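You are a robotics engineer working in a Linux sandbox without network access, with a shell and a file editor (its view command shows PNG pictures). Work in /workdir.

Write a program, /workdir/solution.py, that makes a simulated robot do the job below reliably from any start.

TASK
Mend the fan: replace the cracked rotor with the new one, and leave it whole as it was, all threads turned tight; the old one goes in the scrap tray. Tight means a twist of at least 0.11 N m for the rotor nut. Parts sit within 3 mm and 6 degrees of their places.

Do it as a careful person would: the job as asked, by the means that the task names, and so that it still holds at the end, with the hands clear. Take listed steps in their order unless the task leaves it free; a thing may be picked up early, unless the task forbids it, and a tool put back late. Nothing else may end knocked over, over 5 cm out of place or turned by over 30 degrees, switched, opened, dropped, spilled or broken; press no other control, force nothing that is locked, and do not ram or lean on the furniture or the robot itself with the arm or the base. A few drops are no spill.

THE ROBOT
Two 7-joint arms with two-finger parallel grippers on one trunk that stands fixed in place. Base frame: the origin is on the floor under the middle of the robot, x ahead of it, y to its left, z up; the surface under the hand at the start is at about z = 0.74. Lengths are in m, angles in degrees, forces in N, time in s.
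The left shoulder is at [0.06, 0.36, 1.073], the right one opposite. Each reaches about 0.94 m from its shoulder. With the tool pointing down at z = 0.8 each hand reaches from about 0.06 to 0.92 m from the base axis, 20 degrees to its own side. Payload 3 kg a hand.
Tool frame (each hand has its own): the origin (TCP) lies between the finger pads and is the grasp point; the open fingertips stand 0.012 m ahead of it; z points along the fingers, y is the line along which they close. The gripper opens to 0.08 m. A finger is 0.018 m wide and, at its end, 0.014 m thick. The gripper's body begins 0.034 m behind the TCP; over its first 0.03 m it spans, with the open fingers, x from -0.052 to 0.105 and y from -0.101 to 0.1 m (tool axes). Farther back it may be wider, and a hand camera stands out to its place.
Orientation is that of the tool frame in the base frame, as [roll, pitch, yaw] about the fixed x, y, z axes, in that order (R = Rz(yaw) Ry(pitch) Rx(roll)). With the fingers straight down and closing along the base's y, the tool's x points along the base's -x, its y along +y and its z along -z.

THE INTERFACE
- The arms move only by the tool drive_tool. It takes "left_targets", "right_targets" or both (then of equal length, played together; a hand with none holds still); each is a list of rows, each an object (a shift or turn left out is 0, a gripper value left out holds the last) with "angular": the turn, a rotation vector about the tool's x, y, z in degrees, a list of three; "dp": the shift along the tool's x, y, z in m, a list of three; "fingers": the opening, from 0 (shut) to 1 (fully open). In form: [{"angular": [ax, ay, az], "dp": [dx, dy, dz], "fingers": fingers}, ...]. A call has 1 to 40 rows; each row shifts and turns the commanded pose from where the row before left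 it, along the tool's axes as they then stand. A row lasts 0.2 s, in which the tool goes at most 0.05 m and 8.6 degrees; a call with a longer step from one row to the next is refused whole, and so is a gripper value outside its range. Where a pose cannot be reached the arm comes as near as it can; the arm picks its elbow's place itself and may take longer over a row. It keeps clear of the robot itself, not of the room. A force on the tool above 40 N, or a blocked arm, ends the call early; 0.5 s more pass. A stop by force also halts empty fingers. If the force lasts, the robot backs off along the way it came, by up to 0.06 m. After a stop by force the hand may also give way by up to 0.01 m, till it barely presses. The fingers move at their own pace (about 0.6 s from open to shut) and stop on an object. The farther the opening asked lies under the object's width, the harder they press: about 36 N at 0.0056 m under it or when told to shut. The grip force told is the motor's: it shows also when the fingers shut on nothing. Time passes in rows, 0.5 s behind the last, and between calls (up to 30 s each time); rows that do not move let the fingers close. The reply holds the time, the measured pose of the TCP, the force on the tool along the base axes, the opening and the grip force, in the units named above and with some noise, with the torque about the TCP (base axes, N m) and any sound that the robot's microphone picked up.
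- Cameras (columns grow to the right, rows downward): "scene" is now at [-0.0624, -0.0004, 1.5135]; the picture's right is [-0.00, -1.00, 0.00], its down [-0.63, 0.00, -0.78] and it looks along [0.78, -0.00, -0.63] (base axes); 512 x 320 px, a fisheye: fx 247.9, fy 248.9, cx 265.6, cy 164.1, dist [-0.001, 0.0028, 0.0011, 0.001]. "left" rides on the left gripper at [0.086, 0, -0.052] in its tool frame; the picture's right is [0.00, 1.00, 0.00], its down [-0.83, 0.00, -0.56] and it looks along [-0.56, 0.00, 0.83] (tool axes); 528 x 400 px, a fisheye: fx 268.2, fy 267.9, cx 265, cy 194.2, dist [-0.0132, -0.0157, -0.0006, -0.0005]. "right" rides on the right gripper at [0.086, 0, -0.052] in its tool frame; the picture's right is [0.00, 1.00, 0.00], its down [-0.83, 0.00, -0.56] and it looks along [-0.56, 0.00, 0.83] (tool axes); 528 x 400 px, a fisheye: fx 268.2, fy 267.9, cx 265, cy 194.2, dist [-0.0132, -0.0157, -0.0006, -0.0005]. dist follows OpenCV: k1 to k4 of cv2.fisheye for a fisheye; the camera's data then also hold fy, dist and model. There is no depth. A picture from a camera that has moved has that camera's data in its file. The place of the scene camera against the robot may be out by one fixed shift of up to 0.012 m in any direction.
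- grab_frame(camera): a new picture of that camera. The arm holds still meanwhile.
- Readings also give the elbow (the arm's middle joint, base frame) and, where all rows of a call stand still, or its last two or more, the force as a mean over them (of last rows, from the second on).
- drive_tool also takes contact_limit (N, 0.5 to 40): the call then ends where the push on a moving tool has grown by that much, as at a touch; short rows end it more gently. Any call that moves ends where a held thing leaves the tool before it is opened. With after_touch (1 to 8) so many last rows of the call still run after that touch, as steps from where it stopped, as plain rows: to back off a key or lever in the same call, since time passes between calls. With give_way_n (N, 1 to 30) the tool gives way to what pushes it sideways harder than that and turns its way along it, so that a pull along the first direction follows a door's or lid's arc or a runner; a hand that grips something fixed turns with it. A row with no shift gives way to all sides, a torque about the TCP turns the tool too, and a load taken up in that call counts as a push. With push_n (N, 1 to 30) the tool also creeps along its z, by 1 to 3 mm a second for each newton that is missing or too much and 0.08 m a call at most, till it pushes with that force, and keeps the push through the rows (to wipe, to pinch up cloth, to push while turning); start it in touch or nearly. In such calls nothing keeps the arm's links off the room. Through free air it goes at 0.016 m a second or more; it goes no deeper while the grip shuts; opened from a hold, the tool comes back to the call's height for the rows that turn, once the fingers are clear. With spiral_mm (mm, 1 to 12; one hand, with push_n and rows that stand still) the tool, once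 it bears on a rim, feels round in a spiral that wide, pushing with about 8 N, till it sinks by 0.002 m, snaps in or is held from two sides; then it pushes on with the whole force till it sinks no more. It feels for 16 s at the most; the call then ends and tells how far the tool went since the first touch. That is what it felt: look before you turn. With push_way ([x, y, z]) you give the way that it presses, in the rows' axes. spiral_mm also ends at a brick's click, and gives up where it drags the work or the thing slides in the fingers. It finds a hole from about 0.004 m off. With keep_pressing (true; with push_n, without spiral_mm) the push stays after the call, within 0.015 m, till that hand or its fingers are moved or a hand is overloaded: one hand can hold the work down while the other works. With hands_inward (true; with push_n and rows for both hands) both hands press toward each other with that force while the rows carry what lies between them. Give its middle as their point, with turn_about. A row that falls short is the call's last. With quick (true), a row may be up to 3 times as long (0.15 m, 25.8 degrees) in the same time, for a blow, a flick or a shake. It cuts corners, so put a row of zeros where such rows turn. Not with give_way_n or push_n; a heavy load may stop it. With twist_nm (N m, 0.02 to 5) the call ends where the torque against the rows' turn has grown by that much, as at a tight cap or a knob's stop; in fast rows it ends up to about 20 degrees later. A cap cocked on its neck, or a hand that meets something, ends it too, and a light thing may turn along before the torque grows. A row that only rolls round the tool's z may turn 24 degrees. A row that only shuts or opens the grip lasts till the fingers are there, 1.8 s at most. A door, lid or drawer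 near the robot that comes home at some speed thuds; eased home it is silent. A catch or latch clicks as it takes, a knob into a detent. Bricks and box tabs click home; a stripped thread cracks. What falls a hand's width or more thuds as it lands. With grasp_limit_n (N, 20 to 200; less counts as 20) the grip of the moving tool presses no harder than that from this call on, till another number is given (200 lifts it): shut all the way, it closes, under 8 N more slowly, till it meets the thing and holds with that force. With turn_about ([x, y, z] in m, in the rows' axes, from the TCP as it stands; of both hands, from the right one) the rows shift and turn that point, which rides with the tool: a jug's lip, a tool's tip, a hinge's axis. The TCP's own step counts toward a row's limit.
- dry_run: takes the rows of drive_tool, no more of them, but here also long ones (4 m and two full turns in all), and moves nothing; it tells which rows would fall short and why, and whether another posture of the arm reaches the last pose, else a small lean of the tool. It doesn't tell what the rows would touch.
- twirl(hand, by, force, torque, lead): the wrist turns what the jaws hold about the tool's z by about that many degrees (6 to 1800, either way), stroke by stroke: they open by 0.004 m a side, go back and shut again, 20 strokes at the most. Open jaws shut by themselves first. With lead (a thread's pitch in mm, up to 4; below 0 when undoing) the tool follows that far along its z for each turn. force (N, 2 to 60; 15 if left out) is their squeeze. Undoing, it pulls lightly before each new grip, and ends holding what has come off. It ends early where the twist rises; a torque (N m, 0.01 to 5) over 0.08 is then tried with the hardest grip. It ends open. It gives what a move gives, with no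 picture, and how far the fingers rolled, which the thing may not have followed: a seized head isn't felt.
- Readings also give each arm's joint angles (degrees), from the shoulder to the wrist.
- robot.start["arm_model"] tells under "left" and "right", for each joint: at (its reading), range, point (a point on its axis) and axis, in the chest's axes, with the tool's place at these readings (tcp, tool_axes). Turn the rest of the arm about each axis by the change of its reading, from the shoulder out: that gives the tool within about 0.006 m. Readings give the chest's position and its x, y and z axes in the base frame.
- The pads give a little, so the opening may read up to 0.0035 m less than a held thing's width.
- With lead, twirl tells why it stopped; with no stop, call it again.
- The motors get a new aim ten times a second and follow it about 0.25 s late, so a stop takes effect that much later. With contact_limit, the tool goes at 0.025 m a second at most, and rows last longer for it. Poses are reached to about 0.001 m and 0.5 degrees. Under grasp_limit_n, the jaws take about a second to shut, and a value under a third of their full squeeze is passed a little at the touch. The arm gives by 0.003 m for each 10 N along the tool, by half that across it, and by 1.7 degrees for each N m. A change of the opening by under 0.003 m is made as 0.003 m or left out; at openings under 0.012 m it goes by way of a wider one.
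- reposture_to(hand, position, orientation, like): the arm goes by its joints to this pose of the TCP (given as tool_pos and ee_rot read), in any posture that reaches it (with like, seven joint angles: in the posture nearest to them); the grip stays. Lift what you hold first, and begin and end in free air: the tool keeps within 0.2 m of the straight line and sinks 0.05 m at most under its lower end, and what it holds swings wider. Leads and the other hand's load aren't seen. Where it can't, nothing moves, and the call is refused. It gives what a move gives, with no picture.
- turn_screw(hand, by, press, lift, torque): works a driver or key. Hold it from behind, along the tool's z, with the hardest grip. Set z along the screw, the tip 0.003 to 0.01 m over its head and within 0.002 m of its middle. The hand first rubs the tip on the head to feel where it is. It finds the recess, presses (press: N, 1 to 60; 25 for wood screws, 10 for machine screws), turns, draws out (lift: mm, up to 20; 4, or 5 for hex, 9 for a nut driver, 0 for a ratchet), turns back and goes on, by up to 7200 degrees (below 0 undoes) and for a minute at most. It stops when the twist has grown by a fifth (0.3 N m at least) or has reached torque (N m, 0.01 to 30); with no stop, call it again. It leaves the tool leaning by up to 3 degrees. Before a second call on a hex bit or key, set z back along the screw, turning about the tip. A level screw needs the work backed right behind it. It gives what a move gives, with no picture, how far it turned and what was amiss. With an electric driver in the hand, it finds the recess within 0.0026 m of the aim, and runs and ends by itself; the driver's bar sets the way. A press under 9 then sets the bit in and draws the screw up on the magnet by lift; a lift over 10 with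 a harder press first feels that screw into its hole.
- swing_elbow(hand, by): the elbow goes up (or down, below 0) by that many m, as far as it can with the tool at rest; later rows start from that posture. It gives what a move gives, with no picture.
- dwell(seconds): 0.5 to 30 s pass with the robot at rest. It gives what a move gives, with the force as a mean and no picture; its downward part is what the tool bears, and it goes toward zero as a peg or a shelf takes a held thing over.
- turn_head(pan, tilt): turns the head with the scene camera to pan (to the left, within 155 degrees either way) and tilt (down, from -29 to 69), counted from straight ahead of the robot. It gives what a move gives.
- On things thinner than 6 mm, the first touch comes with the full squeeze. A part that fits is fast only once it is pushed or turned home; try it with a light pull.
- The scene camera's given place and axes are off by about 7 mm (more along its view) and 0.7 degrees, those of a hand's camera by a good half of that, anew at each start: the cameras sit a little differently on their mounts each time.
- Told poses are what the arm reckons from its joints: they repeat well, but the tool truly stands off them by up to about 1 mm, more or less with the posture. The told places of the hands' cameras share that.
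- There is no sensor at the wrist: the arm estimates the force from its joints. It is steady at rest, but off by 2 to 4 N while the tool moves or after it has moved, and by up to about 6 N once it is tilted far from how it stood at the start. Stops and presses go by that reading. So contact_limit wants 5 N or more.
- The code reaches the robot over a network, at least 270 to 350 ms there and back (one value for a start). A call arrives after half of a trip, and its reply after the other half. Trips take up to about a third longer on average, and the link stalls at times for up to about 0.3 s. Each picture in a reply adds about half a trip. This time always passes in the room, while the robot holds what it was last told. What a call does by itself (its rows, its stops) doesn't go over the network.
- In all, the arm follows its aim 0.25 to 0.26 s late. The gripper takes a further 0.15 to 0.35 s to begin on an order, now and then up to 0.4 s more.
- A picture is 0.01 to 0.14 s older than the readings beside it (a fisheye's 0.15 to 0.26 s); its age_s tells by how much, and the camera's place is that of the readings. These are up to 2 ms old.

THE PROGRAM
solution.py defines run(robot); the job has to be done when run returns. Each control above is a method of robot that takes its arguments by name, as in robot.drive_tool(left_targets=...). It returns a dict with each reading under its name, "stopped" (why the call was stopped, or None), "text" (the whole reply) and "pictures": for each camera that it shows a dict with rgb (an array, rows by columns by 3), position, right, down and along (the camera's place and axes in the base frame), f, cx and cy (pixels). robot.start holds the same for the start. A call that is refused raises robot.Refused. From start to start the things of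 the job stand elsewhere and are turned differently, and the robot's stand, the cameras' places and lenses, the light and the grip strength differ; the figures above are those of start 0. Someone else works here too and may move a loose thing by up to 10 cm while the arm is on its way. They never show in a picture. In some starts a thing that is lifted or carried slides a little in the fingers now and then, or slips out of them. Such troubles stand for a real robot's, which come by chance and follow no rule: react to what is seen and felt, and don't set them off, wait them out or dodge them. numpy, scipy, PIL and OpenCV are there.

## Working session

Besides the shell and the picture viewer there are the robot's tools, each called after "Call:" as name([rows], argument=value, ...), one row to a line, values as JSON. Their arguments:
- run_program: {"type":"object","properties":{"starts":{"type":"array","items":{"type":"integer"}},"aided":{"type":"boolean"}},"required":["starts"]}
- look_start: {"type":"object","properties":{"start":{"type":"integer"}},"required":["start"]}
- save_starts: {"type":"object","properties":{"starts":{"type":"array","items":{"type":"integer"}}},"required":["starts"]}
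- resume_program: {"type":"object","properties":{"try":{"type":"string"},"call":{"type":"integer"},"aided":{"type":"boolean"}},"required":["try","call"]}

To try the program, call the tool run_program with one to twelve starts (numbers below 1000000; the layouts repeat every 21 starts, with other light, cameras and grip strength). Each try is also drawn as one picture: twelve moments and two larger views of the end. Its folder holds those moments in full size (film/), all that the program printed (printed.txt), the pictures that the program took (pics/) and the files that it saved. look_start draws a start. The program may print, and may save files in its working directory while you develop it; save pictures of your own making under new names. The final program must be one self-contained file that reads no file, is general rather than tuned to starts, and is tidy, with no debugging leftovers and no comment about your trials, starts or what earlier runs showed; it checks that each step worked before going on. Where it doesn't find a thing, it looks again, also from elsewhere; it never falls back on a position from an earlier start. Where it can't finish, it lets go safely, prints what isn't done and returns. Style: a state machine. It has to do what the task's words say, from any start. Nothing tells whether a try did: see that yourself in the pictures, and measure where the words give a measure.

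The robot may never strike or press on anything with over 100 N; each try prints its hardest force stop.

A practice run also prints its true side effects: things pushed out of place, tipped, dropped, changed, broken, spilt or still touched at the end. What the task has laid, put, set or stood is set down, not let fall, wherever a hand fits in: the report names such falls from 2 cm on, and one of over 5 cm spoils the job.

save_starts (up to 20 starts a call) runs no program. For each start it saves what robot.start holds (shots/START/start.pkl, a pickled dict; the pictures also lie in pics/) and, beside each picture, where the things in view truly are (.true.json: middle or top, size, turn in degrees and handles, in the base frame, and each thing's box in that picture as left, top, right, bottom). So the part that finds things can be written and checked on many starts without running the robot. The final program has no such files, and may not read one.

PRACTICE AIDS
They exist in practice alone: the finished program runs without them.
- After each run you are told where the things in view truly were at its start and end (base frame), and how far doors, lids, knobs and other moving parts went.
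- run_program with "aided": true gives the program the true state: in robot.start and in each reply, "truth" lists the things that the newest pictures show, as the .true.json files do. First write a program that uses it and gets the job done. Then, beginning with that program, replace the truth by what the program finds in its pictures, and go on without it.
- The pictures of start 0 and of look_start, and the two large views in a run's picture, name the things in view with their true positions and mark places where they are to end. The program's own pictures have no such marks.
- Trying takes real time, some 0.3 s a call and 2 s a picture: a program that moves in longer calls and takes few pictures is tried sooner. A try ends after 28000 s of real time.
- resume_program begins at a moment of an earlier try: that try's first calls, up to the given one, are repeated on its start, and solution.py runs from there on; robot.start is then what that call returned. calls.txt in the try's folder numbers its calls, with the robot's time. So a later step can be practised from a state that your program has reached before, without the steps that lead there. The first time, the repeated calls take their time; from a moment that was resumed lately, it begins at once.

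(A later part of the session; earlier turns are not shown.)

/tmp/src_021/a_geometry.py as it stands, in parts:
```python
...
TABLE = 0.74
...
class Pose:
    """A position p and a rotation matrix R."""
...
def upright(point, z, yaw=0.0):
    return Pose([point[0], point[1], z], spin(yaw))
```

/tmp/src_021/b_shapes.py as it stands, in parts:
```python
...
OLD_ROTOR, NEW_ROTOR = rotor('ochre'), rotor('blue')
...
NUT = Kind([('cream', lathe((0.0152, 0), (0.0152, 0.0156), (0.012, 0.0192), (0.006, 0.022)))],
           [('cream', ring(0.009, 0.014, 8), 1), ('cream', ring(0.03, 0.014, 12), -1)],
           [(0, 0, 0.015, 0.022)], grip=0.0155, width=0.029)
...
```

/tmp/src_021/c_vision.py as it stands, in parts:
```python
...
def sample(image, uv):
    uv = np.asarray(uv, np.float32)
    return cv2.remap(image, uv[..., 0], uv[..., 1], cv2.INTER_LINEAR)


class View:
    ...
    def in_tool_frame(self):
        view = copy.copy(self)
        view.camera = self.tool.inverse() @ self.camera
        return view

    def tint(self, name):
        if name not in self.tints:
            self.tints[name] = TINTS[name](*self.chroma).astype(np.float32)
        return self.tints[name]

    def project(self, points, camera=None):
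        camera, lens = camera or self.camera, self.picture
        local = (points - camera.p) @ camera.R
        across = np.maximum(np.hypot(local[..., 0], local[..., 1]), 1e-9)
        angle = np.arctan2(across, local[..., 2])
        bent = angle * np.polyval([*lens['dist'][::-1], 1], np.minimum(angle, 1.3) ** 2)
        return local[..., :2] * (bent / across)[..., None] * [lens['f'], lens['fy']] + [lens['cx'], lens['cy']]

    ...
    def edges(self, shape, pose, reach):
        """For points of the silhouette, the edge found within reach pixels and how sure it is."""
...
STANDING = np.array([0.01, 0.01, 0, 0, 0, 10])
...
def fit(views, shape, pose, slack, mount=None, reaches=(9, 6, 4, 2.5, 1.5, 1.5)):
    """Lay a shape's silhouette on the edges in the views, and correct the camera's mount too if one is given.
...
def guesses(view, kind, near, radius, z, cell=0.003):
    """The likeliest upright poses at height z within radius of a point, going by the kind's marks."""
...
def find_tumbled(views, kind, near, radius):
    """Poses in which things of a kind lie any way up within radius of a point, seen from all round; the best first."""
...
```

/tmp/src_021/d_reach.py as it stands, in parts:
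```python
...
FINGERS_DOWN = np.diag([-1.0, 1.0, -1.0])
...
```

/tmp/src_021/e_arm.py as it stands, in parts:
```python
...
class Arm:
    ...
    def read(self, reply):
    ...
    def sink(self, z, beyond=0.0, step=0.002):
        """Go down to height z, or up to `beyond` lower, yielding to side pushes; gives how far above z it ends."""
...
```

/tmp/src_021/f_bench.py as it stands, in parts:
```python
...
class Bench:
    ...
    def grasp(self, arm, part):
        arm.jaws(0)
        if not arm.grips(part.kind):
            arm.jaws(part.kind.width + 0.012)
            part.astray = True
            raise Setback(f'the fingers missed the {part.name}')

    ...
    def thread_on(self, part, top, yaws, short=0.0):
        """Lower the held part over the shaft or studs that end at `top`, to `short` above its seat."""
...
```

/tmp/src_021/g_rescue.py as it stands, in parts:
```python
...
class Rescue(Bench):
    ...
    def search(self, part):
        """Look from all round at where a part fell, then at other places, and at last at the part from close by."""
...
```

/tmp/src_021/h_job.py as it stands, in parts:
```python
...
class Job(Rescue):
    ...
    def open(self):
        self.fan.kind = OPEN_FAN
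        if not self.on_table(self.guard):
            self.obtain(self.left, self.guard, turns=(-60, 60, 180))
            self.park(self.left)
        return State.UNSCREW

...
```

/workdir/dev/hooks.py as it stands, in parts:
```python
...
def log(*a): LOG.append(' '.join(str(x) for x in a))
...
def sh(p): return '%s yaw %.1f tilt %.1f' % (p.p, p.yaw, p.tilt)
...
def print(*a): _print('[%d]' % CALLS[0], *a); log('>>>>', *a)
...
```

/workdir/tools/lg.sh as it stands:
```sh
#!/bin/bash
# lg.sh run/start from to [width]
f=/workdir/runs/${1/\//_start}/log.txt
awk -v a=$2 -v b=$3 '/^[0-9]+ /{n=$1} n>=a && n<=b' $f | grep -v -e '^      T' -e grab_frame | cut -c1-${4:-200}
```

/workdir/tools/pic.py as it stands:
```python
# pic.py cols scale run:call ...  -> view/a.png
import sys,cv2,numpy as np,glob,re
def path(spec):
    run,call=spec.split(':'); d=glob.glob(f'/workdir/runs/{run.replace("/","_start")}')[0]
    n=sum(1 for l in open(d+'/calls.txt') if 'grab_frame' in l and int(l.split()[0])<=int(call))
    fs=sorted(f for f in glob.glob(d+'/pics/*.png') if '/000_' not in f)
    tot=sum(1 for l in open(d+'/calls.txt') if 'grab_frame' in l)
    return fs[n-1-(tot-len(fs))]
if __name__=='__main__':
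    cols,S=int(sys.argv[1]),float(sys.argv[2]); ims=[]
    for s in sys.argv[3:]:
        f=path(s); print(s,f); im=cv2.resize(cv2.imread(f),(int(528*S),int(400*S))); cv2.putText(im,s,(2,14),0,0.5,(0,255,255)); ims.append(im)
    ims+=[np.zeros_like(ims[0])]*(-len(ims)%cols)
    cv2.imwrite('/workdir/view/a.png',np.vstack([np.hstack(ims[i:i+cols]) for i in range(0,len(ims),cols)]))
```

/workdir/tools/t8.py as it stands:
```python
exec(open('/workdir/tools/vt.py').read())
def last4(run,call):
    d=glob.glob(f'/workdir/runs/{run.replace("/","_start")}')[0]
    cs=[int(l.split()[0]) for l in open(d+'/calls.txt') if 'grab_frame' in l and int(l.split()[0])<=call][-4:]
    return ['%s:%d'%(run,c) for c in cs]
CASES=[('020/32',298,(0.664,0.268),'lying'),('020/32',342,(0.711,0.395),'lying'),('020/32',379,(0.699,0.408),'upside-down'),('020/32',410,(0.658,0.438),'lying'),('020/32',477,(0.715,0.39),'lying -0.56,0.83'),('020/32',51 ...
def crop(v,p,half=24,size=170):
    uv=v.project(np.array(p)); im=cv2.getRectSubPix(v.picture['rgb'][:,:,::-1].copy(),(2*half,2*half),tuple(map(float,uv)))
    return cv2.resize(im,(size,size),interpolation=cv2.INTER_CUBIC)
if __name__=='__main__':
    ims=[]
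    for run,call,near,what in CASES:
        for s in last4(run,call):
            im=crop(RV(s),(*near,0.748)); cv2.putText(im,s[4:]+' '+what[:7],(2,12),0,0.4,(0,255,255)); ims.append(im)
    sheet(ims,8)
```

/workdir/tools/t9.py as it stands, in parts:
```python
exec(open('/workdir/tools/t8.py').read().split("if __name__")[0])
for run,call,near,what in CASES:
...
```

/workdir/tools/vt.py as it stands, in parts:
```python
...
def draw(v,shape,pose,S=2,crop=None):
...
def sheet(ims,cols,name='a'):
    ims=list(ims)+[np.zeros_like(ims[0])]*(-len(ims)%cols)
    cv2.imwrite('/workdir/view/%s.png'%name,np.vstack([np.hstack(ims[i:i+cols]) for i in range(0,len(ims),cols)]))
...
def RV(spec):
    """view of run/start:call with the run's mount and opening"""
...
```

```bash
cd /workdir && cat > tools/nut2.py <<'E'
import sys,re,glob,numpy as np
for run in sys.argv[1:]:
  for d in sorted(glob.glob(f'/workdir/runs/{run}_start*'),key=lambda x:int(x.split('start')[1])):
    p=0; out=[]; fan=None
    for l in open(d+'/log.txt'):
        m=re.search(r'fan True \[(\S+) +(\S+)',l)
        if m: fan=np.array([float(m[1]),float(m[2])])
        if 'STATE' in l: p='STATE SCREW' in l
        if not p: continue
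        m=re.match(r'(\d+) \S+ L (\S+) (\[\S+\]) \S+ (\[\S+\])',l)
        if 'hold nut' in l and last.startswith('thread_on'): out.append('h'+re.sub(' +',' ',l[l.index('['):l.index(']')+1]))
        if not m: continue
        P=np.array(eval(m[3])); last=m[2]
        if m[2]=='pick.grasp.jaws': g=P[2]-0.74; out.append('\n   ')
        if m[2] in('thread_on.sink.feel','screw.thread_on.seek') or 'rolled: 720' in l:
            out.append('%s(%.1f %.1f|%.1f)'%(m[2].split('.')[-1][0],*((P[:2]-fan)*1000),(P[2]-g-0.88)*1000))
    print(d.split('/')[-1],' '.join(out[1:]))
E
python3 tools/nut2.py 020 021; python3 tools/pic.py 2 1.3 021/108:181 021/108:191 021/107:181 021/107:191 >/dev/null
```

```text
020_start4 h[ 0.3 0.3 15.6] f(0.2 -0.3|8.0) t(0.7 -0.2|6.7)
020_start5 h[-0.4 0.2 14.3] f(-0.2 0.0|7.8) t(1.2 -0.6|5.0)
020_start6 h[-0.4 -0.2 15.7] f(-0.1 0.9|7.9) t(-1.1 0.8|6.0)
020_start7 h[-0.2 0.3 15.2] f(0.1 -0.7|7.6) t(0.5 -0.9|5.7)
020_start22 h[ 1.1 0.3 14.1] f(1.0 -0.8|8.3) f(0.1 -0.9|7.8) t(0.6 -0.8|6.3)
020_start23 h[-0.3 -0.4 14.5] f(-0.1 0.5|7.8) t(0.3 0.3|6.7)
020_start29 h[-0.3 -0.2 14.6] f(-0.9 0.0|8.1) f(-1.0 0.1|8.2) t(-0.9 0.0|5.8)
020_start32 h[ 0.2 0.4 15. ] f(0.3 -1.0|9.4) f(-0.3 -1.2|8.3) f(-0.3 -1.2|8.3) t(-0.3 -1.1|6.3)
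020_start34 h[-1.2 -0.3 14.9] f(-1.7 1.4|8.5) f(-1.8 1.4|8.5) t(-5.4 -2.6|7.1)
020_start36 h[-0.3 0.1 16.7] f(0.0 0.6|7.7) t(1.3 0.3|5.8)
020_start39 h[ 1.3 0. 14.3] f(0.0 0.3|7.7) t(-1.1 0.1|7.7)
020_start41 h[-0.1 0. 15.1] f(-0.3 0.6|7.4) t(-0.2 0.7|4.4)
021_start100 h[ 1.2 -0.2 14.6] f(0.7 0.0|7.7) f(0.7 0.0|7.7) t(0.4 0.1|6.1)
021_start101 h[ 0.8 -0.2 15.2] f(1.4 -0.4|7.8) t(-0.3 0.1|6.1)
021_start102 h[ 0.8 0.2 14.5] f(0.3 -0.9|7.9) f(0.1 -0.7|7.9) f(0.5 -0.8|7.9) t(-1.2 -0.7|8.2)
021_start103 h[ 0.4 -0.3 14.7] f(0.2 0.4|7.8) f(0.2 0.4|7.8) t(0.4 0.5|5.0)
021_start104 h[-1.5 -0.2 14.7] f(-0.4 0.5|11.1) f(1.2 0.6|11.2) s(-3.0 1.8|8.2) t(0.0 1.0|6.5)
021_start105 h[ 1.2 0.4 15.6] f(0.6 -0.9|7.4) t(0.3 -0.8|6.3)
021_start106 h[-0.6 0.1 15.1] f(-0.7 0.8|7.8) t(-1.1 1.0|7.7)
021_start107 h[ 1.4 0.1 14.4] f(1.6 -0.6|7.9) f(1.7 -0.6|7.9) t(1.4 -0.7|6.5)
021_start108 h[ 0.1 0. 13.2] f(-0.1 -0.1|10.4) f(-1.0 0.8|9.6) f(-1.4 1.3|9.1) f(-1.4 1.3|9.2) s(-1.6 1.2|9.1) 
    h[ 2.1 -0.1 12.5] f(3.4 0.4|11.3) s(0.5 0.6|11.0) 
    h[-1.4 0. 14.9] f(-0.1 0.6|11.2) f(1.4 0.4|11.3) s(-1.8 0.7|11.0) 
    h[ 0. 0. 14.3] f(1.8 -0.2|11.0) s(1.9 -3.3|10.8) 
    h[-1.7 -0. 14.7] f(-0.6 0.9|10.8) f(1.1 1.8|10.9) s(0.8 -2.1|10.6) 
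    h[-1.7 -0.1 13.6] f(-0.5 0.3|11.0) s(-2.4 0.0|11.1) 
    h[-1. 0.1 14.1] f(0.5 0.4|11.2) f(2.7 1.2|11.0) s(1.9 -1.9|10.9) 
    h[-2. -0.1 14.8] f(-0.4 0.2|11.0) f(1.8 0.0|10.5) s(1.9 -3.2|10.7)
021_start109 h[ 1.1 -0.3 14.9] f(1.5 0.7|7.9) t(0.1 0.9|6.6)
021_start110 h[ 0.3 0.2 15. ] f(-0.2 -0.5|8.0) f(-0.2 -0.5|8.0) t(-0.7 -0.1|6.5)
021_start111 h[-0.8 -0.1 15.2] f(-0.3 0.8|7.8) t(-0.7 0.7|4.8)
```

View /workdir/view/a.png

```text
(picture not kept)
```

```bash
cd /workdir && cat > tools/holds.py <<'E'
import sys,re,glob,numpy as np,collections
np.set_printoptions(suppress=True,precision=1,linewidth=200)
D=collections.defaultdict(list)
for run in sys.argv[1:]:
  for d in sorted(glob.glob(f'/workdir/runs/{run}_start*')):
    for l in open(d+'/log.txt'):
        m=re.match(r'(\d+) \S+ [LR] (\S+)',l)
        if m: n,last=int(m[1]),m[2]
        m=re.match(r' +hold (.*?) \[(.*?)\] d \[(.*?)\] \[(.*?)\].* q (\S+)',l)
        if m: D[m[1],last.split('.')[0]].append((d.split('/')[-1].replace('_start','/')+':%d'%(n+1),np.array((m[3]+' '+m[4]).split(),float),float(m[5])))
for k,v in sorted(D.items()):
    a=np.array([x[1] for x in v]); print(k,len(v),'median',np.median(a,0),'mad',1.5*np.median(abs(a-np.median(a,0)),0),'q %.2f'%np.median([x[2] for x in v]))
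    for s,x,q in v:
        if (abs(x[:3]).max()>1.9 or abs(x[3:]).max()>2.2) and '108' not in s: print('      ',s,x,q)
E
python3 tools/holds.py 019 020 021
```

```text
('clip', 'line_up') 9 median [ 0.2  0.  -0.1  0.  -0.2  0. ] mad [0.6 0.2 0.3 0.2 0.3 0. ] q 0.95
('clip', 'park') 23 median [ 0.6  0.   0.5  0.  -0.3  0. ] mad [0.9 0.2 0.4 0.2 0.3 0.3] q 0.68
('clip', 'recover') 6 median [ 0.   0.  -0.3  0.   0.  -0.1] mad [0.  0.  0.8 0.  0.5 0.7] q 0.79
('clip', 'set_down') 79 median [ 0.6  0.   0.4  0.  -0.2  0. ] mad [0.6 0.2 0.6 0.2 0.3 0.3] q 0.67
       020/36:33 [-0.1  0.2  2.   0.1 -0.1  0. ] 1.0
('clip', 'thread_on') 70 median [ 0.1 -0.1  0.   0.  -0.1  0. ] mad [0.3 0.2 0.4 0.2 0.2 0. ] q 0.92
       020/36:275 [-0.6 -0.2  2.3 -0.1  0.1 -0. ] 0.96
       020/5:235 [ 0.8  0.2  2.4  0.1 -0.5  0. ] 0.96
('cracked rotor', 'park') 6 median [ 0.2  0.4 -0.2  0.1  0.1  0.1] mad [0.4 0.5 0.3 0.2 0.3 0.2] q 0.80
('cracked rotor', 'scrap') 2 median [ 0.7 -0.1  2.6 -0.2  0.2  0. ] mad [0.2 0.5 3.2 0.2 0.  0.8] q 0.73
       019/15:268 [ 0.8 -0.4  4.7 -0.4  0.2 -0.5] 0.78
('cracked rotor', 'set_down') 28 median [-0.6  0.1  0.3  0.   0.   0.2] mad [0.7 0.4 0.5 0.2 0.4 0.4] q 0.79
       020/34:194 [-0.9 -0.5 -0.  -0.  -0.3 -4.3] 0.86
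       020/36:446 [-1.1  0.2  0.4 -0.5 -0.1  2.4] 0.62
       020/6:146 [-1.8  0.4  1.6  1.  -1.2  2.3] 0.79
       021/100:143 [-0.7 -0.3  0.4  0.4 -1.   2.5] 0.81
('guard', 'line_up') 3 median [ 0.2  0.7  0.  -0.2 -0.3  0.2] mad [1.3 0.6 0.  0.  0.1 0.1] q 0.84
('guard', 'park') 7 median [-0.1  0.5  0.  -0.1  0.   0.1] mad [1.5 1.  0.3 0.2 0.2 0.2] q 0.89
('guard', 'set_down') 22 median [ 0.4 -0.1 -0.2 -0.1 -0.1  0.1] mad [1.  1.  0.4 0.2 0.2 0.2] q 0.87
('guard', 'thread_on') 23 median [-0.1  0.2  0.4  0.  -0.3  0.2] mad [0.9 0.6 0.3 0.2 0.2 0.2] q 0.85
       020/34:258 [ 0.2  0.3  4.2 -0.3 -0.2  3.7] 0.82
       020/5:217 [-0.1  0.   3.8  0.2 -0.5  3.1] 0.9
       021/105:263 [ 1.   0.2  3.3 -0.3 -0.4  2.2] 0.88
       021/111:303 [ 0.4 -0.3  3.4 -0.  -0.5  2.6] 0.79
('new rotor', 'line_up') 6 median [ 0.3 -0.1 -0.2  0.1 -0.3 -0.2] mad [0.9 0.8 0.1 0.2 0.4 0.4] q 0.90
('new rotor', 'park') 4 median [-0.2 -0.4  1.4 -0.1 -0.2 -0.4] mad [0.3 0.7 0.3 0.5 0.2 1.7] q 0.74
       019/3:37 [-1.1 -0.9  1.4  0.6  0.  -5. ] 0.65
('new rotor', 'set_down') 16 median [-0.2  0.2  0.5  0.1 -0.1  0.1] mad [0.6 0.8 0.8 0.2 0.3 0.3] q 0.87
('new rotor', 'thread_on') 24 median [ 0.2 -0.3 -0.1  0.1 -0.1 -0.1] mad [0.8 0.8 0.4 0.3 0.3 0.4] q 0.85
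       020/5:158 [ 1.3 -0.  -0.1  0.6 -0.4  3.5] 0.82
       021/104:243 [-0.  -0.6  0.2  0.8  0.2 -3.5] 0.54
('nut', 'line_up') 6 median [ 0.   0.1 -0.2  0.1 -0.6  0. ] mad [0.2 0.1 0.7 0.1 0.8 0. ] q 0.66
('nut', 'park') 7 median [ 1.   0.  -0.9  0.  -1.8  0. ] mad [0.3 0.3 0.9 0.2 0.3 0. ] q 0.88
       019/15:120 [ 1.  -0.3 -0.9 -0.2 -2.5 -0.1] 0.82
       019/3:135 [ 0.5 -0.2 -1.1 -0.2 -2.6 -0. ] 0.9
       019/5:132 [ 1.   0.   2.7  0.  -1.8  0. ] 0.88
('nut', 'set_down') 32 median [ 0.4 -0.2 -0.6 -0.1 -1.4  0. ] mad [0.8 0.1 0.7 0.2 0.5 0. ] q 0.85
       020/36:114 [ 0.6 -0.3 -0.5 -0.2 -2.5 -0.1] 0.96
       020/39:138 [ 0.8  0.1 -2.1  0.  -2.  -0. ] 0.92
       020/5:112 [ 1.9  0.2  0.8  0.1 -2.6  0.1] 0.92
       021/103:119 [ 0.8 -0.3 -0.5 -0.1 -2.4 -0.1] 0.94
       021/107:139 [ 2.  -0.3 -0.  -0.2 -2.5 -0.1] 0.96
('nut', 'thread_on') 31 median [ 0.4  0.  -0.6  0.  -1.2  0. ] mad [0.6 0.3 0.6 0.2 0.6 0. ] q 0.70
       021/103:185 [ 0.4 -0.3 -0.8 -0.1 -2.3 -0. ] 0.89
```

```bash
cd /workdir && tools/lg.sh 021/104 246 268 170; tools/lg.sh 021/104 140 235 170 | grep -v -e look_at -e close_views;  python3 tools/pic.py 2 1.3 021/104:150 021/105:151 021/104:253 021/104:259 >/dev/null
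```

```text
246 763.9 L mount.release.jaws [0.7102,0.1986,0.8792] [179.4,-0.2,133.9] [-0.6,0.1,1.4] Mz -0.04 o 0.0483 g 0.1 
247 765.1 L mount.release.move [0.7096,0.1984,0.909] [179.4,-0.2,133.9] [0.5,0.8,0.8] Mz -0.04 o 0.0483 g 0.1 
248 768.0 L look_at.travel.move [0.6849,0.2049,1.0] [180.0,0.0,166.3] [-1.2,0.0,0.0] Mz 0.01 o 0.0801 g 0.0 
      spot new rotor True [0.7091 0.1976 0.852 ] yaw 31.2 tilt 0.0 q 1.00
      fan True [0.7092 0.198  0.74  ] yaw 1.4 tilt 0.0 q 0.83
==== STATE SCREW
250 771.9 L look_at.travel.move [0.6323,0.5038,0.9997] [179.9,0.0,-165.7] [-0.2,-0.8,-0.3] Mz 0.07 o 0.0801 g 0.1 
      spot nut True [0.659  0.5097 0.74  ] yaw -0.1 tilt 0.0 q 0.86
252 776.1 L pick.travel.move [0.6566,0.5099,0.7953] [180.0,-0.1,-119.7] [-1.4,1.4,-0.6] Mz 0.14 o 0.051 g 0.1 
      spot nut True [0.6591 0.5087 0.74  ] yaw 0.9 tilt 0.0 q 0.79
254 778.4 L pick.settle.feel [0.658,0.5088,0.7754] [180.0,-0.1,-119.7] [-1.0,0.9,-0.2] Mz 0.16 o 0.051 g 0.0 
255 780.2 L pick.sink.feel [0.6579,0.508,0.7554] [179.9,-0.1,-119.8] [-1.0,0.5,0.2] Mz 0.07 o 0.051 g 0.1 
256 782.2 L pick.grasp.jaws [0.658,0.508,0.7556] [180.0,-0.1,-119.7] [-0.9,0.5,0.3] Mz 0.06 o 0.0285 g 37.9 
257 783.8 L obtain.pick.move [0.6581,0.5085,0.7749] [179.9,-0.1,-119.7] [-1.5,0.6,-1.0] Mz 0.03 o 0.0285 g 38.0 
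258 788.7 L thread_on.travel.move [0.7094,0.1985,0.9367] [180.0,-0.2,164.8] [-0.3,1.0,-0.3] Mz 0.08 o 0.0285 g 38.2 
      hold nut [-1.5 -0.2 14.7] d [-0.2 -0.2 -0.9] [-0.1 -0.5 -0. ] [0.7107 0.198  0.922 ] yaw -74.6 tilt 0.4 q 0.68
260 791.2 L thread_on.settle.feel [0.7088,0.1987,0.9077] [-179.9,-0.6,164.8] [-0.6,1.6,-0.1] Mz 0.06 o 0.0285 g 38.1 
261 793.0 L thread_on.sink.feel [0.7088,0.1985,0.9067] [-179.9,-0.6,164.8] [-0.5,1.4,0.3] Mz 0.02 o 0.0285 g 38.3 TOUCH
262 794.1 L thread_on.sink.move [0.71,0.1987,0.9068] [-179.9,-0.6,164.8] [-0.9,1.6,0.2] Mz -0.04 o 0.0285 g 37.9 
263 795.6 L thread_on.sink.feel [0.7104,0.1986,0.9068] [-179.9,-0.6,164.8] [-0.8,1.9,-0.1] Mz -0.06 o 0.0285 g 37.8 TOUCH
264 813.1 L screw.thread_on.seek [0.7062,0.1998,0.9038] [-179.7,-0.4,166.0] [1.6,2.8,8.5] Mz -0.02 o 0.0285 g 37.7 the left tool went since the first touch: [-0.0041, 0.0
265 856.4 L _run_code.screw.twirl [0.7092,0.199,0.9021] [179.7,0.5,-15.4] [-1.2,-0.9,0.8] Mz -0.09 o 0.0447 g 0.1 fingers rolled: 720.0 | strokes: 5
266 862.3 L screw.centre_on_nut.move [0.7096,0.1992,0.902] [180.0,0.0,166.3] [-1.3,1.4,0.7] Mz -0.01 o 0.0447 g 0.1 
      fan True [0.7086 0.1981 0.74  ] yaw 1.1 tilt 0.0 q 0.87
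268 863.9 L centre_on_nut.settle.feel [0.7086,0.1982,0.9] [180.0,0.0,166.3] [-1.4,1.4,0.0] Mz 0.01 o 0.0447 g 0.2 
      nut 0.004708290830095718 [0.7085 0.1981 0.8847] yaw 1.1 tilt 0.0 q 0.73
      mount right [-1.92, -4.91, 5.0] [-0.04, -0.07, -0.01] [ 0.6001 -0.0301  0.74  ] yaw 58.7 tilt 0.0 q 1.00
      spot scrap tray True [ 0.8037 -0.2007  0.74  ] yaw -0.2 tilt 0.0 q 0.91
      spot cracked rotor False [0.7089 0.1981 0.852 ] yaw 0.9 tilt 0.0 q 0.22
      spot cracked rotor False [0.7089 0.1981 0.852 ] yaw 0.9 tilt 0.0 q 0.34
      spot cracked rotor False [0.7089 0.1981 0.852 ] yaw 0.9 tilt 0.0 q 0.44
      spot cracked rotor False [0.7089 0.1981 0.852 ] yaw 0.9 tilt 0.0 q 0.35
      spot cracked rotor False [0.7089 0.1981 0.852 ] yaw 0.9 tilt 0.0 q 0.34
      spot cracked rotor False [0.7089 0.1981 0.852 ] yaw 0.9 tilt 0.0 q 0.14
      spot cracked rotor False [0.7089 0.1981 0.852 ] yaw 0.9 tilt 0.0 q 0.14
>>>> While trying to take the cracked rotor off: the cracked rotor is not to be seen.
161 543.4 R use.travel.move [0.5,-0.4214,1.0395] [179.9,-0.1,180.0] [2.6,0.0,-0.1] Mz -0.16 o 0.0801 g 0.1 
      search cracked rotor [0.7087 0.198  0.8515] yaw 31.3 tilt 0.3 [0.0048 0.0035 1.    ] q 0.82
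==== STATE REMOVE
      spot cracked rotor True [0.7083 0.1981 0.852 ] yaw 31.1 tilt 0.0 q 0.99
180 601.1 L use.travel.move [0.499,0.4191,1.0391] [179.9,0.0,-179.7] [1.1,-1.0,1.5] Mz 0.05 o 0.0795 g 0.1 
      spot scrap tray True [ 0.8041 -0.2006  0.74  ] yaw -0.2 tilt 0.0 q 0.90
      spot cracked rotor False [0.7089 0.1981 0.852 ] yaw 0.9 tilt 0.0 q 0.21
      spot cracked rotor False [0.7089 0.1981 0.852 ] yaw 0.9 tilt 0.0 q 0.30
      spot cracked rotor False [0.7089 0.1981 0.852 ] yaw 0.9 tilt 0.0 q 0.42
      spot cracked rotor False [0.7089 0.1981 0.852 ] yaw 0.9 tilt 0.0 q 0.37
      spot cracked rotor False [0.7089 0.1981 0.852 ] yaw 0.9 tilt 0.0 q 0.29
      spot cracked rotor False [0.7089 0.1981 0.852 ] yaw 0.9 tilt 0.0 q 0.27
      spot cracked rotor False [0.7089 0.1981 0.852 ] yaw 0.9 tilt 0.0 q 0.00
>>>> While trying to take the cracked rotor off: the cracked rotor is not to be seen.
195 632.5 R use.travel.move [0.4994,-0.4214,1.0408] [-179.8,-0.2,179.7] [0.5,-2.9,-0.3] Mz -0.16 o 0.0801 g 0.2 
      search cracked rotor [0.7089 0.1979 0.8516] yaw 31.2 tilt 0.1 [0.0023 0.0012 1.    ] q 0.78
==== STATE REMOVE
      spot cracked rotor True [0.7083 0.198  0.852 ] yaw 31.2 tilt 0.0 q 0.99
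214 690.1 L use.travel.move [0.4988,0.4187,1.0377] [-179.9,0.0,-179.6] [-0.1,0.0,1.2] Mz 0.03 o 0.0795 g 0.1 
      spot scrap tray True [ 0.8042 -0.2008  0.74  ] yaw -0.2 tilt 0.0 q 0.90
      spot cracked rotor True [0.7085 0.1989 0.852 ] yaw 30.7 tilt 0.0 q 0.85
219 704.9 R pick.travel.move [0.7098,0.197,0.9234] [179.9,-24.1,30.7] [0.7,-0.1,2.4] Mz -0.04 o 0.0591 g 0.1 
      spot cracked rotor True [0.7089 0.1994 0.852 ] yaw 30.8 tilt 0.0 q 0.78
221 707.2 R pick.settle.feel [0.71,0.1984,0.9038] [179.9,-24.1,30.7] [0.0,-0.5,1.1] Mz -0.04 o 0.0591 g 0.0 
222 709.0 R pick.sink.feel [0.7101,0.198,0.8837] [179.9,-24.1,30.7] [-1.0,-1.5,1.5] Mz -0.11 o 0.0591 g 0.0 
223 710.5 R pick.grasp.jaws [0.7092,0.1996,0.884] [-179.9,-24.2,30.8] [3.4,2.4,-0.2] Mz -0.1 o 0.0372 g 38.1 
224 713.1 R obtain.pick.move [0.7097,0.1975,0.9284] [180.0,-24.1,30.8] [2.1,-0.8,0.9] Mz 0.0 o 0.0372 g 38.7 
225 718.0 R set_down.travel.move [0.8039,-0.2032,0.8117] [179.9,-24.4,-44.7] [0.4,-0.1,0.4] Mz -0.16 o 0.0372 g 37.8 
      hold cracked rotor [-13.3   0.1  28.7] d [ 0.2  0.1 -0.3] [0.1 0.3 0.2] [ 0.8036 -0.2032  0.7801] yaw -44.9 tilt 0.5 q 0.64
227 720.8 R lay_in_tray.set_down.feel [0.8042,-0.203,0.7845] [179.5,-24.1,-44.6] [0.9,-1.0,0.2] Mz 0.04 o 0.0372 g 38.2 
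228 723.7 R set_down.sink.feel [0.8043,-0.2029,0.7757] [179.6,-24.1,-44.6] [0.5,-1.3,0.5] Mz 0.08 o 0.0372 g 38.5 TOUCH
229 725.0 R set_down.release.jaws [0.8043,-0.203,0.7757] [179.6,-24.1,-44.6] [0.4,-1.4,0.6] Mz 0.07 o 0.0492 g 0.0 
230 726.2 R set_down.release.move [0.8038,-0.2026,0.8053] [179.5,-24.1,-44.6] [1.2,-0.4,1.1] Mz -0.14 o 0.0492 g 0.0 
==== STATE MOUNT
231 731.9 R use.travel.move [0.4989,-0.4207,1.0407] [-179.9,0.1,179.8] [1.2,1.2,1.3] Mz -0.04 o 0.0492 g 0.1 
      spot fan True [0.7088 0.1984 0.74  ] yaw 1.5 tilt 0.0 q 0.85
      spot new rotor True [ 0.6003 -0.031   0.74  ] yaw 59.1 tilt 0.0 q 1.00
```

View /workdir/view/a.png

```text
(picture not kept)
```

```bash
cd /workdir && cat > tools/t10.py <<'E'
exec(open('/workdir/tools/t8.py').read().split("if __name__")[0])
ims=[]
for s in ('021/104:149','021/105:150'):
    v=RV(s); im=cv2.cvtColor((v.tint('ochre')*255).astype(np.uint8),cv2.COLOR_GRAY2BGR); ims.append(cv2.resize(im,(330,330)))
    print([sh(g) for g in guesses(v,OLD_ROTOR,(0.709,0.198 if '104' in s else 0.15),0.02,0.852)])
rows=[]
for call in (223,260,297,334,371,408,445):
    views=[RV(s) for s in last4('021/108',call)]
    ps=find_tumbled(views,NUT,(0.656,0.414),0.02)
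    if not ps: continue
    p,q,_=fit(views,NUT.shape,upright(ps[0].p,TABLE),STANDING)
    print(call,sh(ps[0]),sh(p),q)
    for v in views:
        P,uv,n,sure=v.edges(NUT.shape,p,2.5); m=((uv-v.project(p(P)))*n).sum(1)*np.linalg.norm(p.p-v.camera.p)/268*1000
        rows+=[(a[2]*1000,b) for a,b,s in zip(P,m,sure[:,0]) if s>0.5]
    if len(ims)<3: ims+=[draw(v,NUT.shape,p,4,330) for v in views]
rows=np.array(rows)
for a,b in ((0,0.1),(0.1,2),(2,5),(5,10),(10,15),(15,16),(16,18),(18,19.5),(19.5,21),(21,23)):
    m=rows[(rows[:,0]>=a)&(rows[:,0]<b),1]
    if len(m): print(a,b,len(m),'%.2f'%np.median(m),np.percentile(m,[20,80]).round(2))
for s,h in (('021/108:191',(0,0,0.0152)),('021/104:259',(-0.0013,0,0.0156))):
    v=RV(s).in_tool_frame(); ims.append(draw(v,NUT.shape,Pose(h,FINGERS_DOWN),4,330))
sheet(ims,4)
E
python3 tools/t10.py
```

```text
[]
[]
223 [0.6579 0.4161 0.7401] yaw 103.96 tilt 0.63 [0.658  0.4161 0.74  ] yaw -0.70 tilt 0.00 0.8217054263565892
260 [0.6559 0.412  0.7401] yaw -16.24 tilt 0.17 [0.6559 0.412  0.74  ] yaw -0.35 tilt 0.00 0.867704280155642
297 [0.6546 0.411  0.7401] yaw -122.21 tilt 0.46 [0.6545 0.411  0.74  ] yaw 2.04 tilt 0.00 0.8875968992248062
334 [0.653  0.4104 0.7401] yaw 44.72 tilt 0.59 [0.6531 0.4103 0.74  ] yaw 1.75 tilt 0.00 0.8687258687258688
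371 [0.6521 0.4096 0.7401] yaw 76.30 tilt 0.65 [0.6522 0.4096 0.74  ] yaw 1.70 tilt 0.00 0.8372093023255814
408 [0.6528 0.4121 0.74  ] yaw 132.27 tilt 0.48 [0.6529 0.4121 0.74  ] yaw -2.58 tilt 0.00 0.872093023255814
445 [0.6546 0.4096 0.7399] yaw 157.20 tilt 0.54 [0.6546 0.4095 0.74  ] yaw 1.62 tilt 0.00 0.8636363636363636
0 0.1 543 -0.08 [-0.24  0.05]
0.1 2 44 -0.09 [-0.39  0.27]
2 5 85 0.05 [-0.4  0.4]
5 10 103 0.13 [-0.63  0.47]
10 15 119 -0.46 [-0.84 -0.11]
15 16 323 -0.05 [-0.2   0.09]
16 18 51 -0.02 [-0.12  0.12]
18 19.5 402 0.03 [-0.15  0.18]Traceback (most recent call last):
  File "/workdir/tools/t10.py", line 22, in <module>
    v=RV(s).in_tool_frame(); ims.append(draw(v,NUT.shape,Pose(h,FINGERS_DOWN),4,330))
                                                                ^^^^^^^^^^^^
NameError: name 'FINGERS_DOWN' is not defined
```

View /workdir/view/a.png

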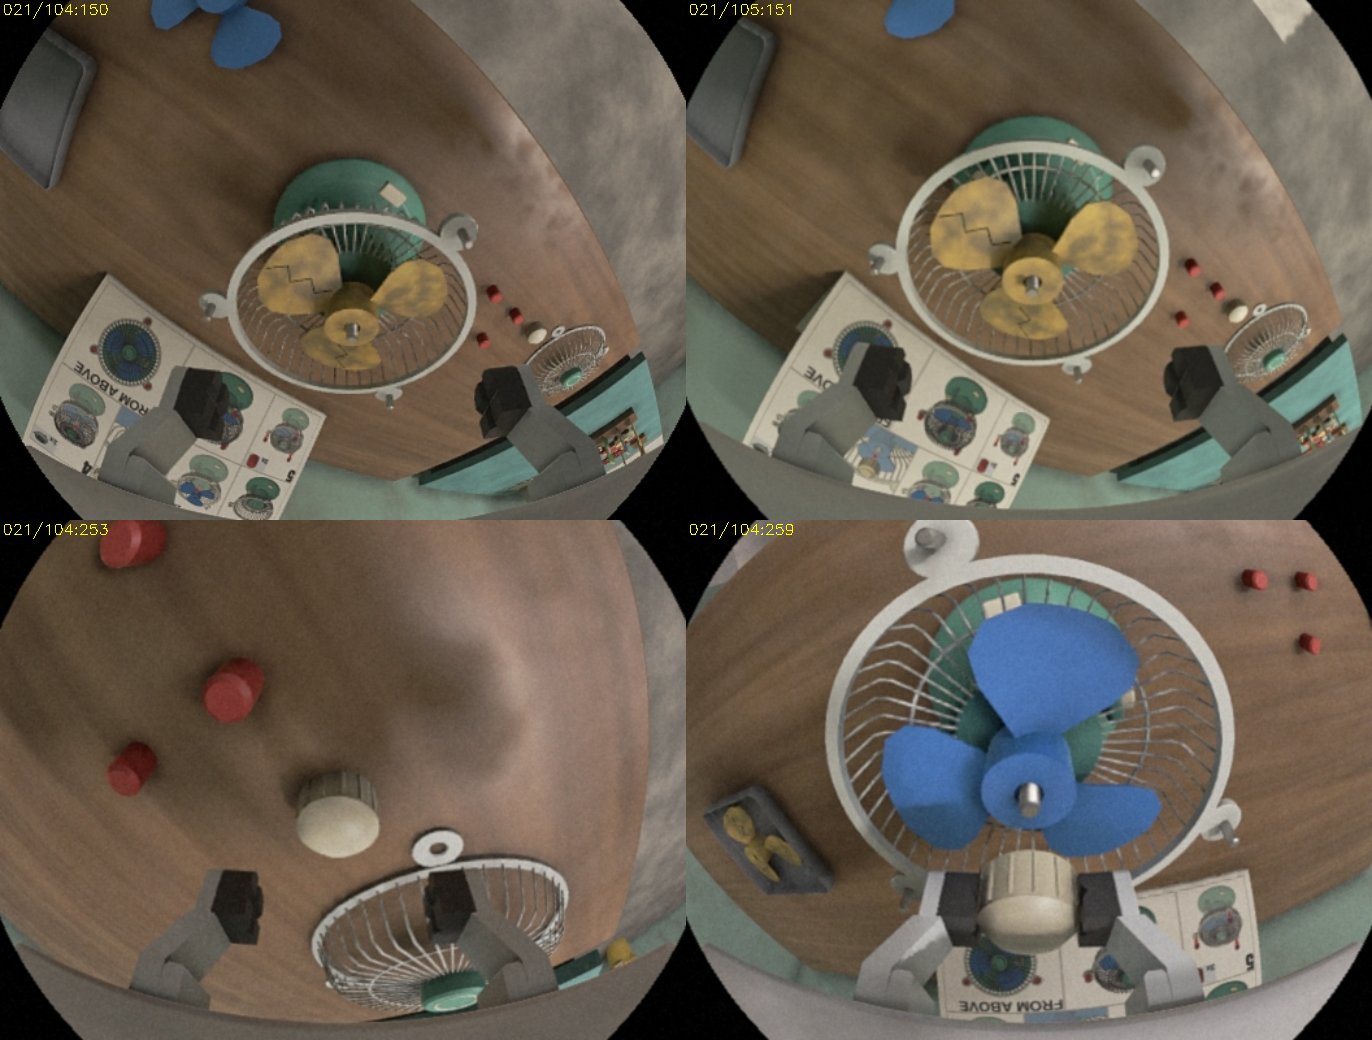

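```bash
cd /workdir && sed -i 's/FINGERS_DOWN/np.diag([-1.,1,-1])/' tools/t10.py && python3 tools/t10.py | tail -1
```

```text
18 19.5 402 0.03 [-0.15  0.18]
```

View /workdir/view/a.png

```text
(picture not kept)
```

```bash
cd /workdir && cat > tools/t11.py <<'E'
exec(open('/workdir/tools/t8.py').read().split("if __name__")[0])
ims=[]
for s in ('021/104:150','021/105:151'):
    v=RV(s); im=cv2.cvtColor((v.tint('ochre')*(100+155*v.clear)).astype(np.uint8),cv2.COLOR_GRAY2BGR); ims.append(im)
    for g in guesses(v,OLD_ROTOR,(0.709,0.198 if '104' in s else 0.15),0.02,0.852):
        p,q,_=fit([v],OLD_ROTOR.shape,g,STANDING)
        print(sh(g),sh(p),q,sample(v.clear,[v.project(p(np.vstack([m for _,m,_ in OLD_ROTOR.marks])))]).mean())
    r,b=v.chroma; uv=v.project(upright((0.709,0.198 if '104' in s else 0.15),0.852,31)(OLD_ROTOR.marks[0][1]))
    print(sample(r,[uv]).round(2),sample(b,[uv]).round(2)); print('wood',r[100,150:400:40].round(2),b[100,150:400:40].round(2))
sheet(ims,2)
E
python3 tools/t11.py
```

```text
[0.718 0.189 0.852] yaw 48.00 tilt 0.00 [0.7184 0.1871 0.852 ] yaw 47.32 tilt 0.00 0.14465408805031446 1.0
[0.709 0.21  0.852] yaw 48.00 tilt 0.00 [0.7113 0.211  0.852 ] yaw 44.32 tilt 0.00 0.15789473684210525 1.0
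[0.694 0.195 0.852] yaw 48.00 tilt 0.00 [0.6937 0.195  0.852 ] yaw 48.25 tilt 0.00 0.16071428571428573 1.0
[0.73  0.207 0.852] yaw 66.00 tilt 0.00 [0.7283 0.2112 0.852 ] yaw 67.45 tilt 0.00 0.136986301369863 1.0
[[0.17 0.15 0.19 0.14 0.14 0.15 0.14 0.13 0.11 0.16 0.17 0.15]] [[-0.37 -0.35 -0.42 -0.33 -0.25 -0.37 -0.43 -0.24 -0.17 -0.34 -0.37 -0.25]]
wood [0.19 0.19 0.18 0.16 0.15 0.19 0.1 ] [-0.17 -0.2  -0.21 -0.15 -0.16 -0.24  0.  ]
[0.712 0.15  0.852] yaw 30.00 tilt 0.00 [0.7102 0.1499 0.852 ] yaw 30.12 tilt 0.00 0.7849462365591398 1.0
[0.694 0.141 0.852] yaw 48.00 tilt 0.00 [0.695  0.1442 0.852 ] yaw 49.38 tilt 0.00 0.14358974358974358 1.0
[0.73  0.141 0.852] yaw 54.00 tilt 0.00 [0.7301 0.1366 0.852 ] yaw 56.96 tilt 0.00 0.13966480446927373 1.0
[0.703 0.168 0.852] yaw 30.00 tilt 0.00 [0.7015 0.1661 0.852 ] yaw 27.25 tilt 0.00 0.11351351351351352 1.0
[0.73  0.162 0.852] yaw 72.00 tilt 0.00 [0.7301 0.1605 0.852 ] yaw 75.00 tilt 0.00 0.13609467455621302 1.0
[[0.15 0.15 0.17 0.15 0.13 0.16 0.13 0.14 0.13 0.16 0.17 0.14]] [[-0.32 -0.37 -0.45 -0.32 -0.23 -0.36 -0.4  -0.28 -0.23 -0.34 -0.39 -0.25]]
wood [ 0.18  0.21 -0.24 -0.35  0.15  0.14  0.11] [-0.22 -0.23 -0.1  -0.04 -0.09 -0.08 -0.03]
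```

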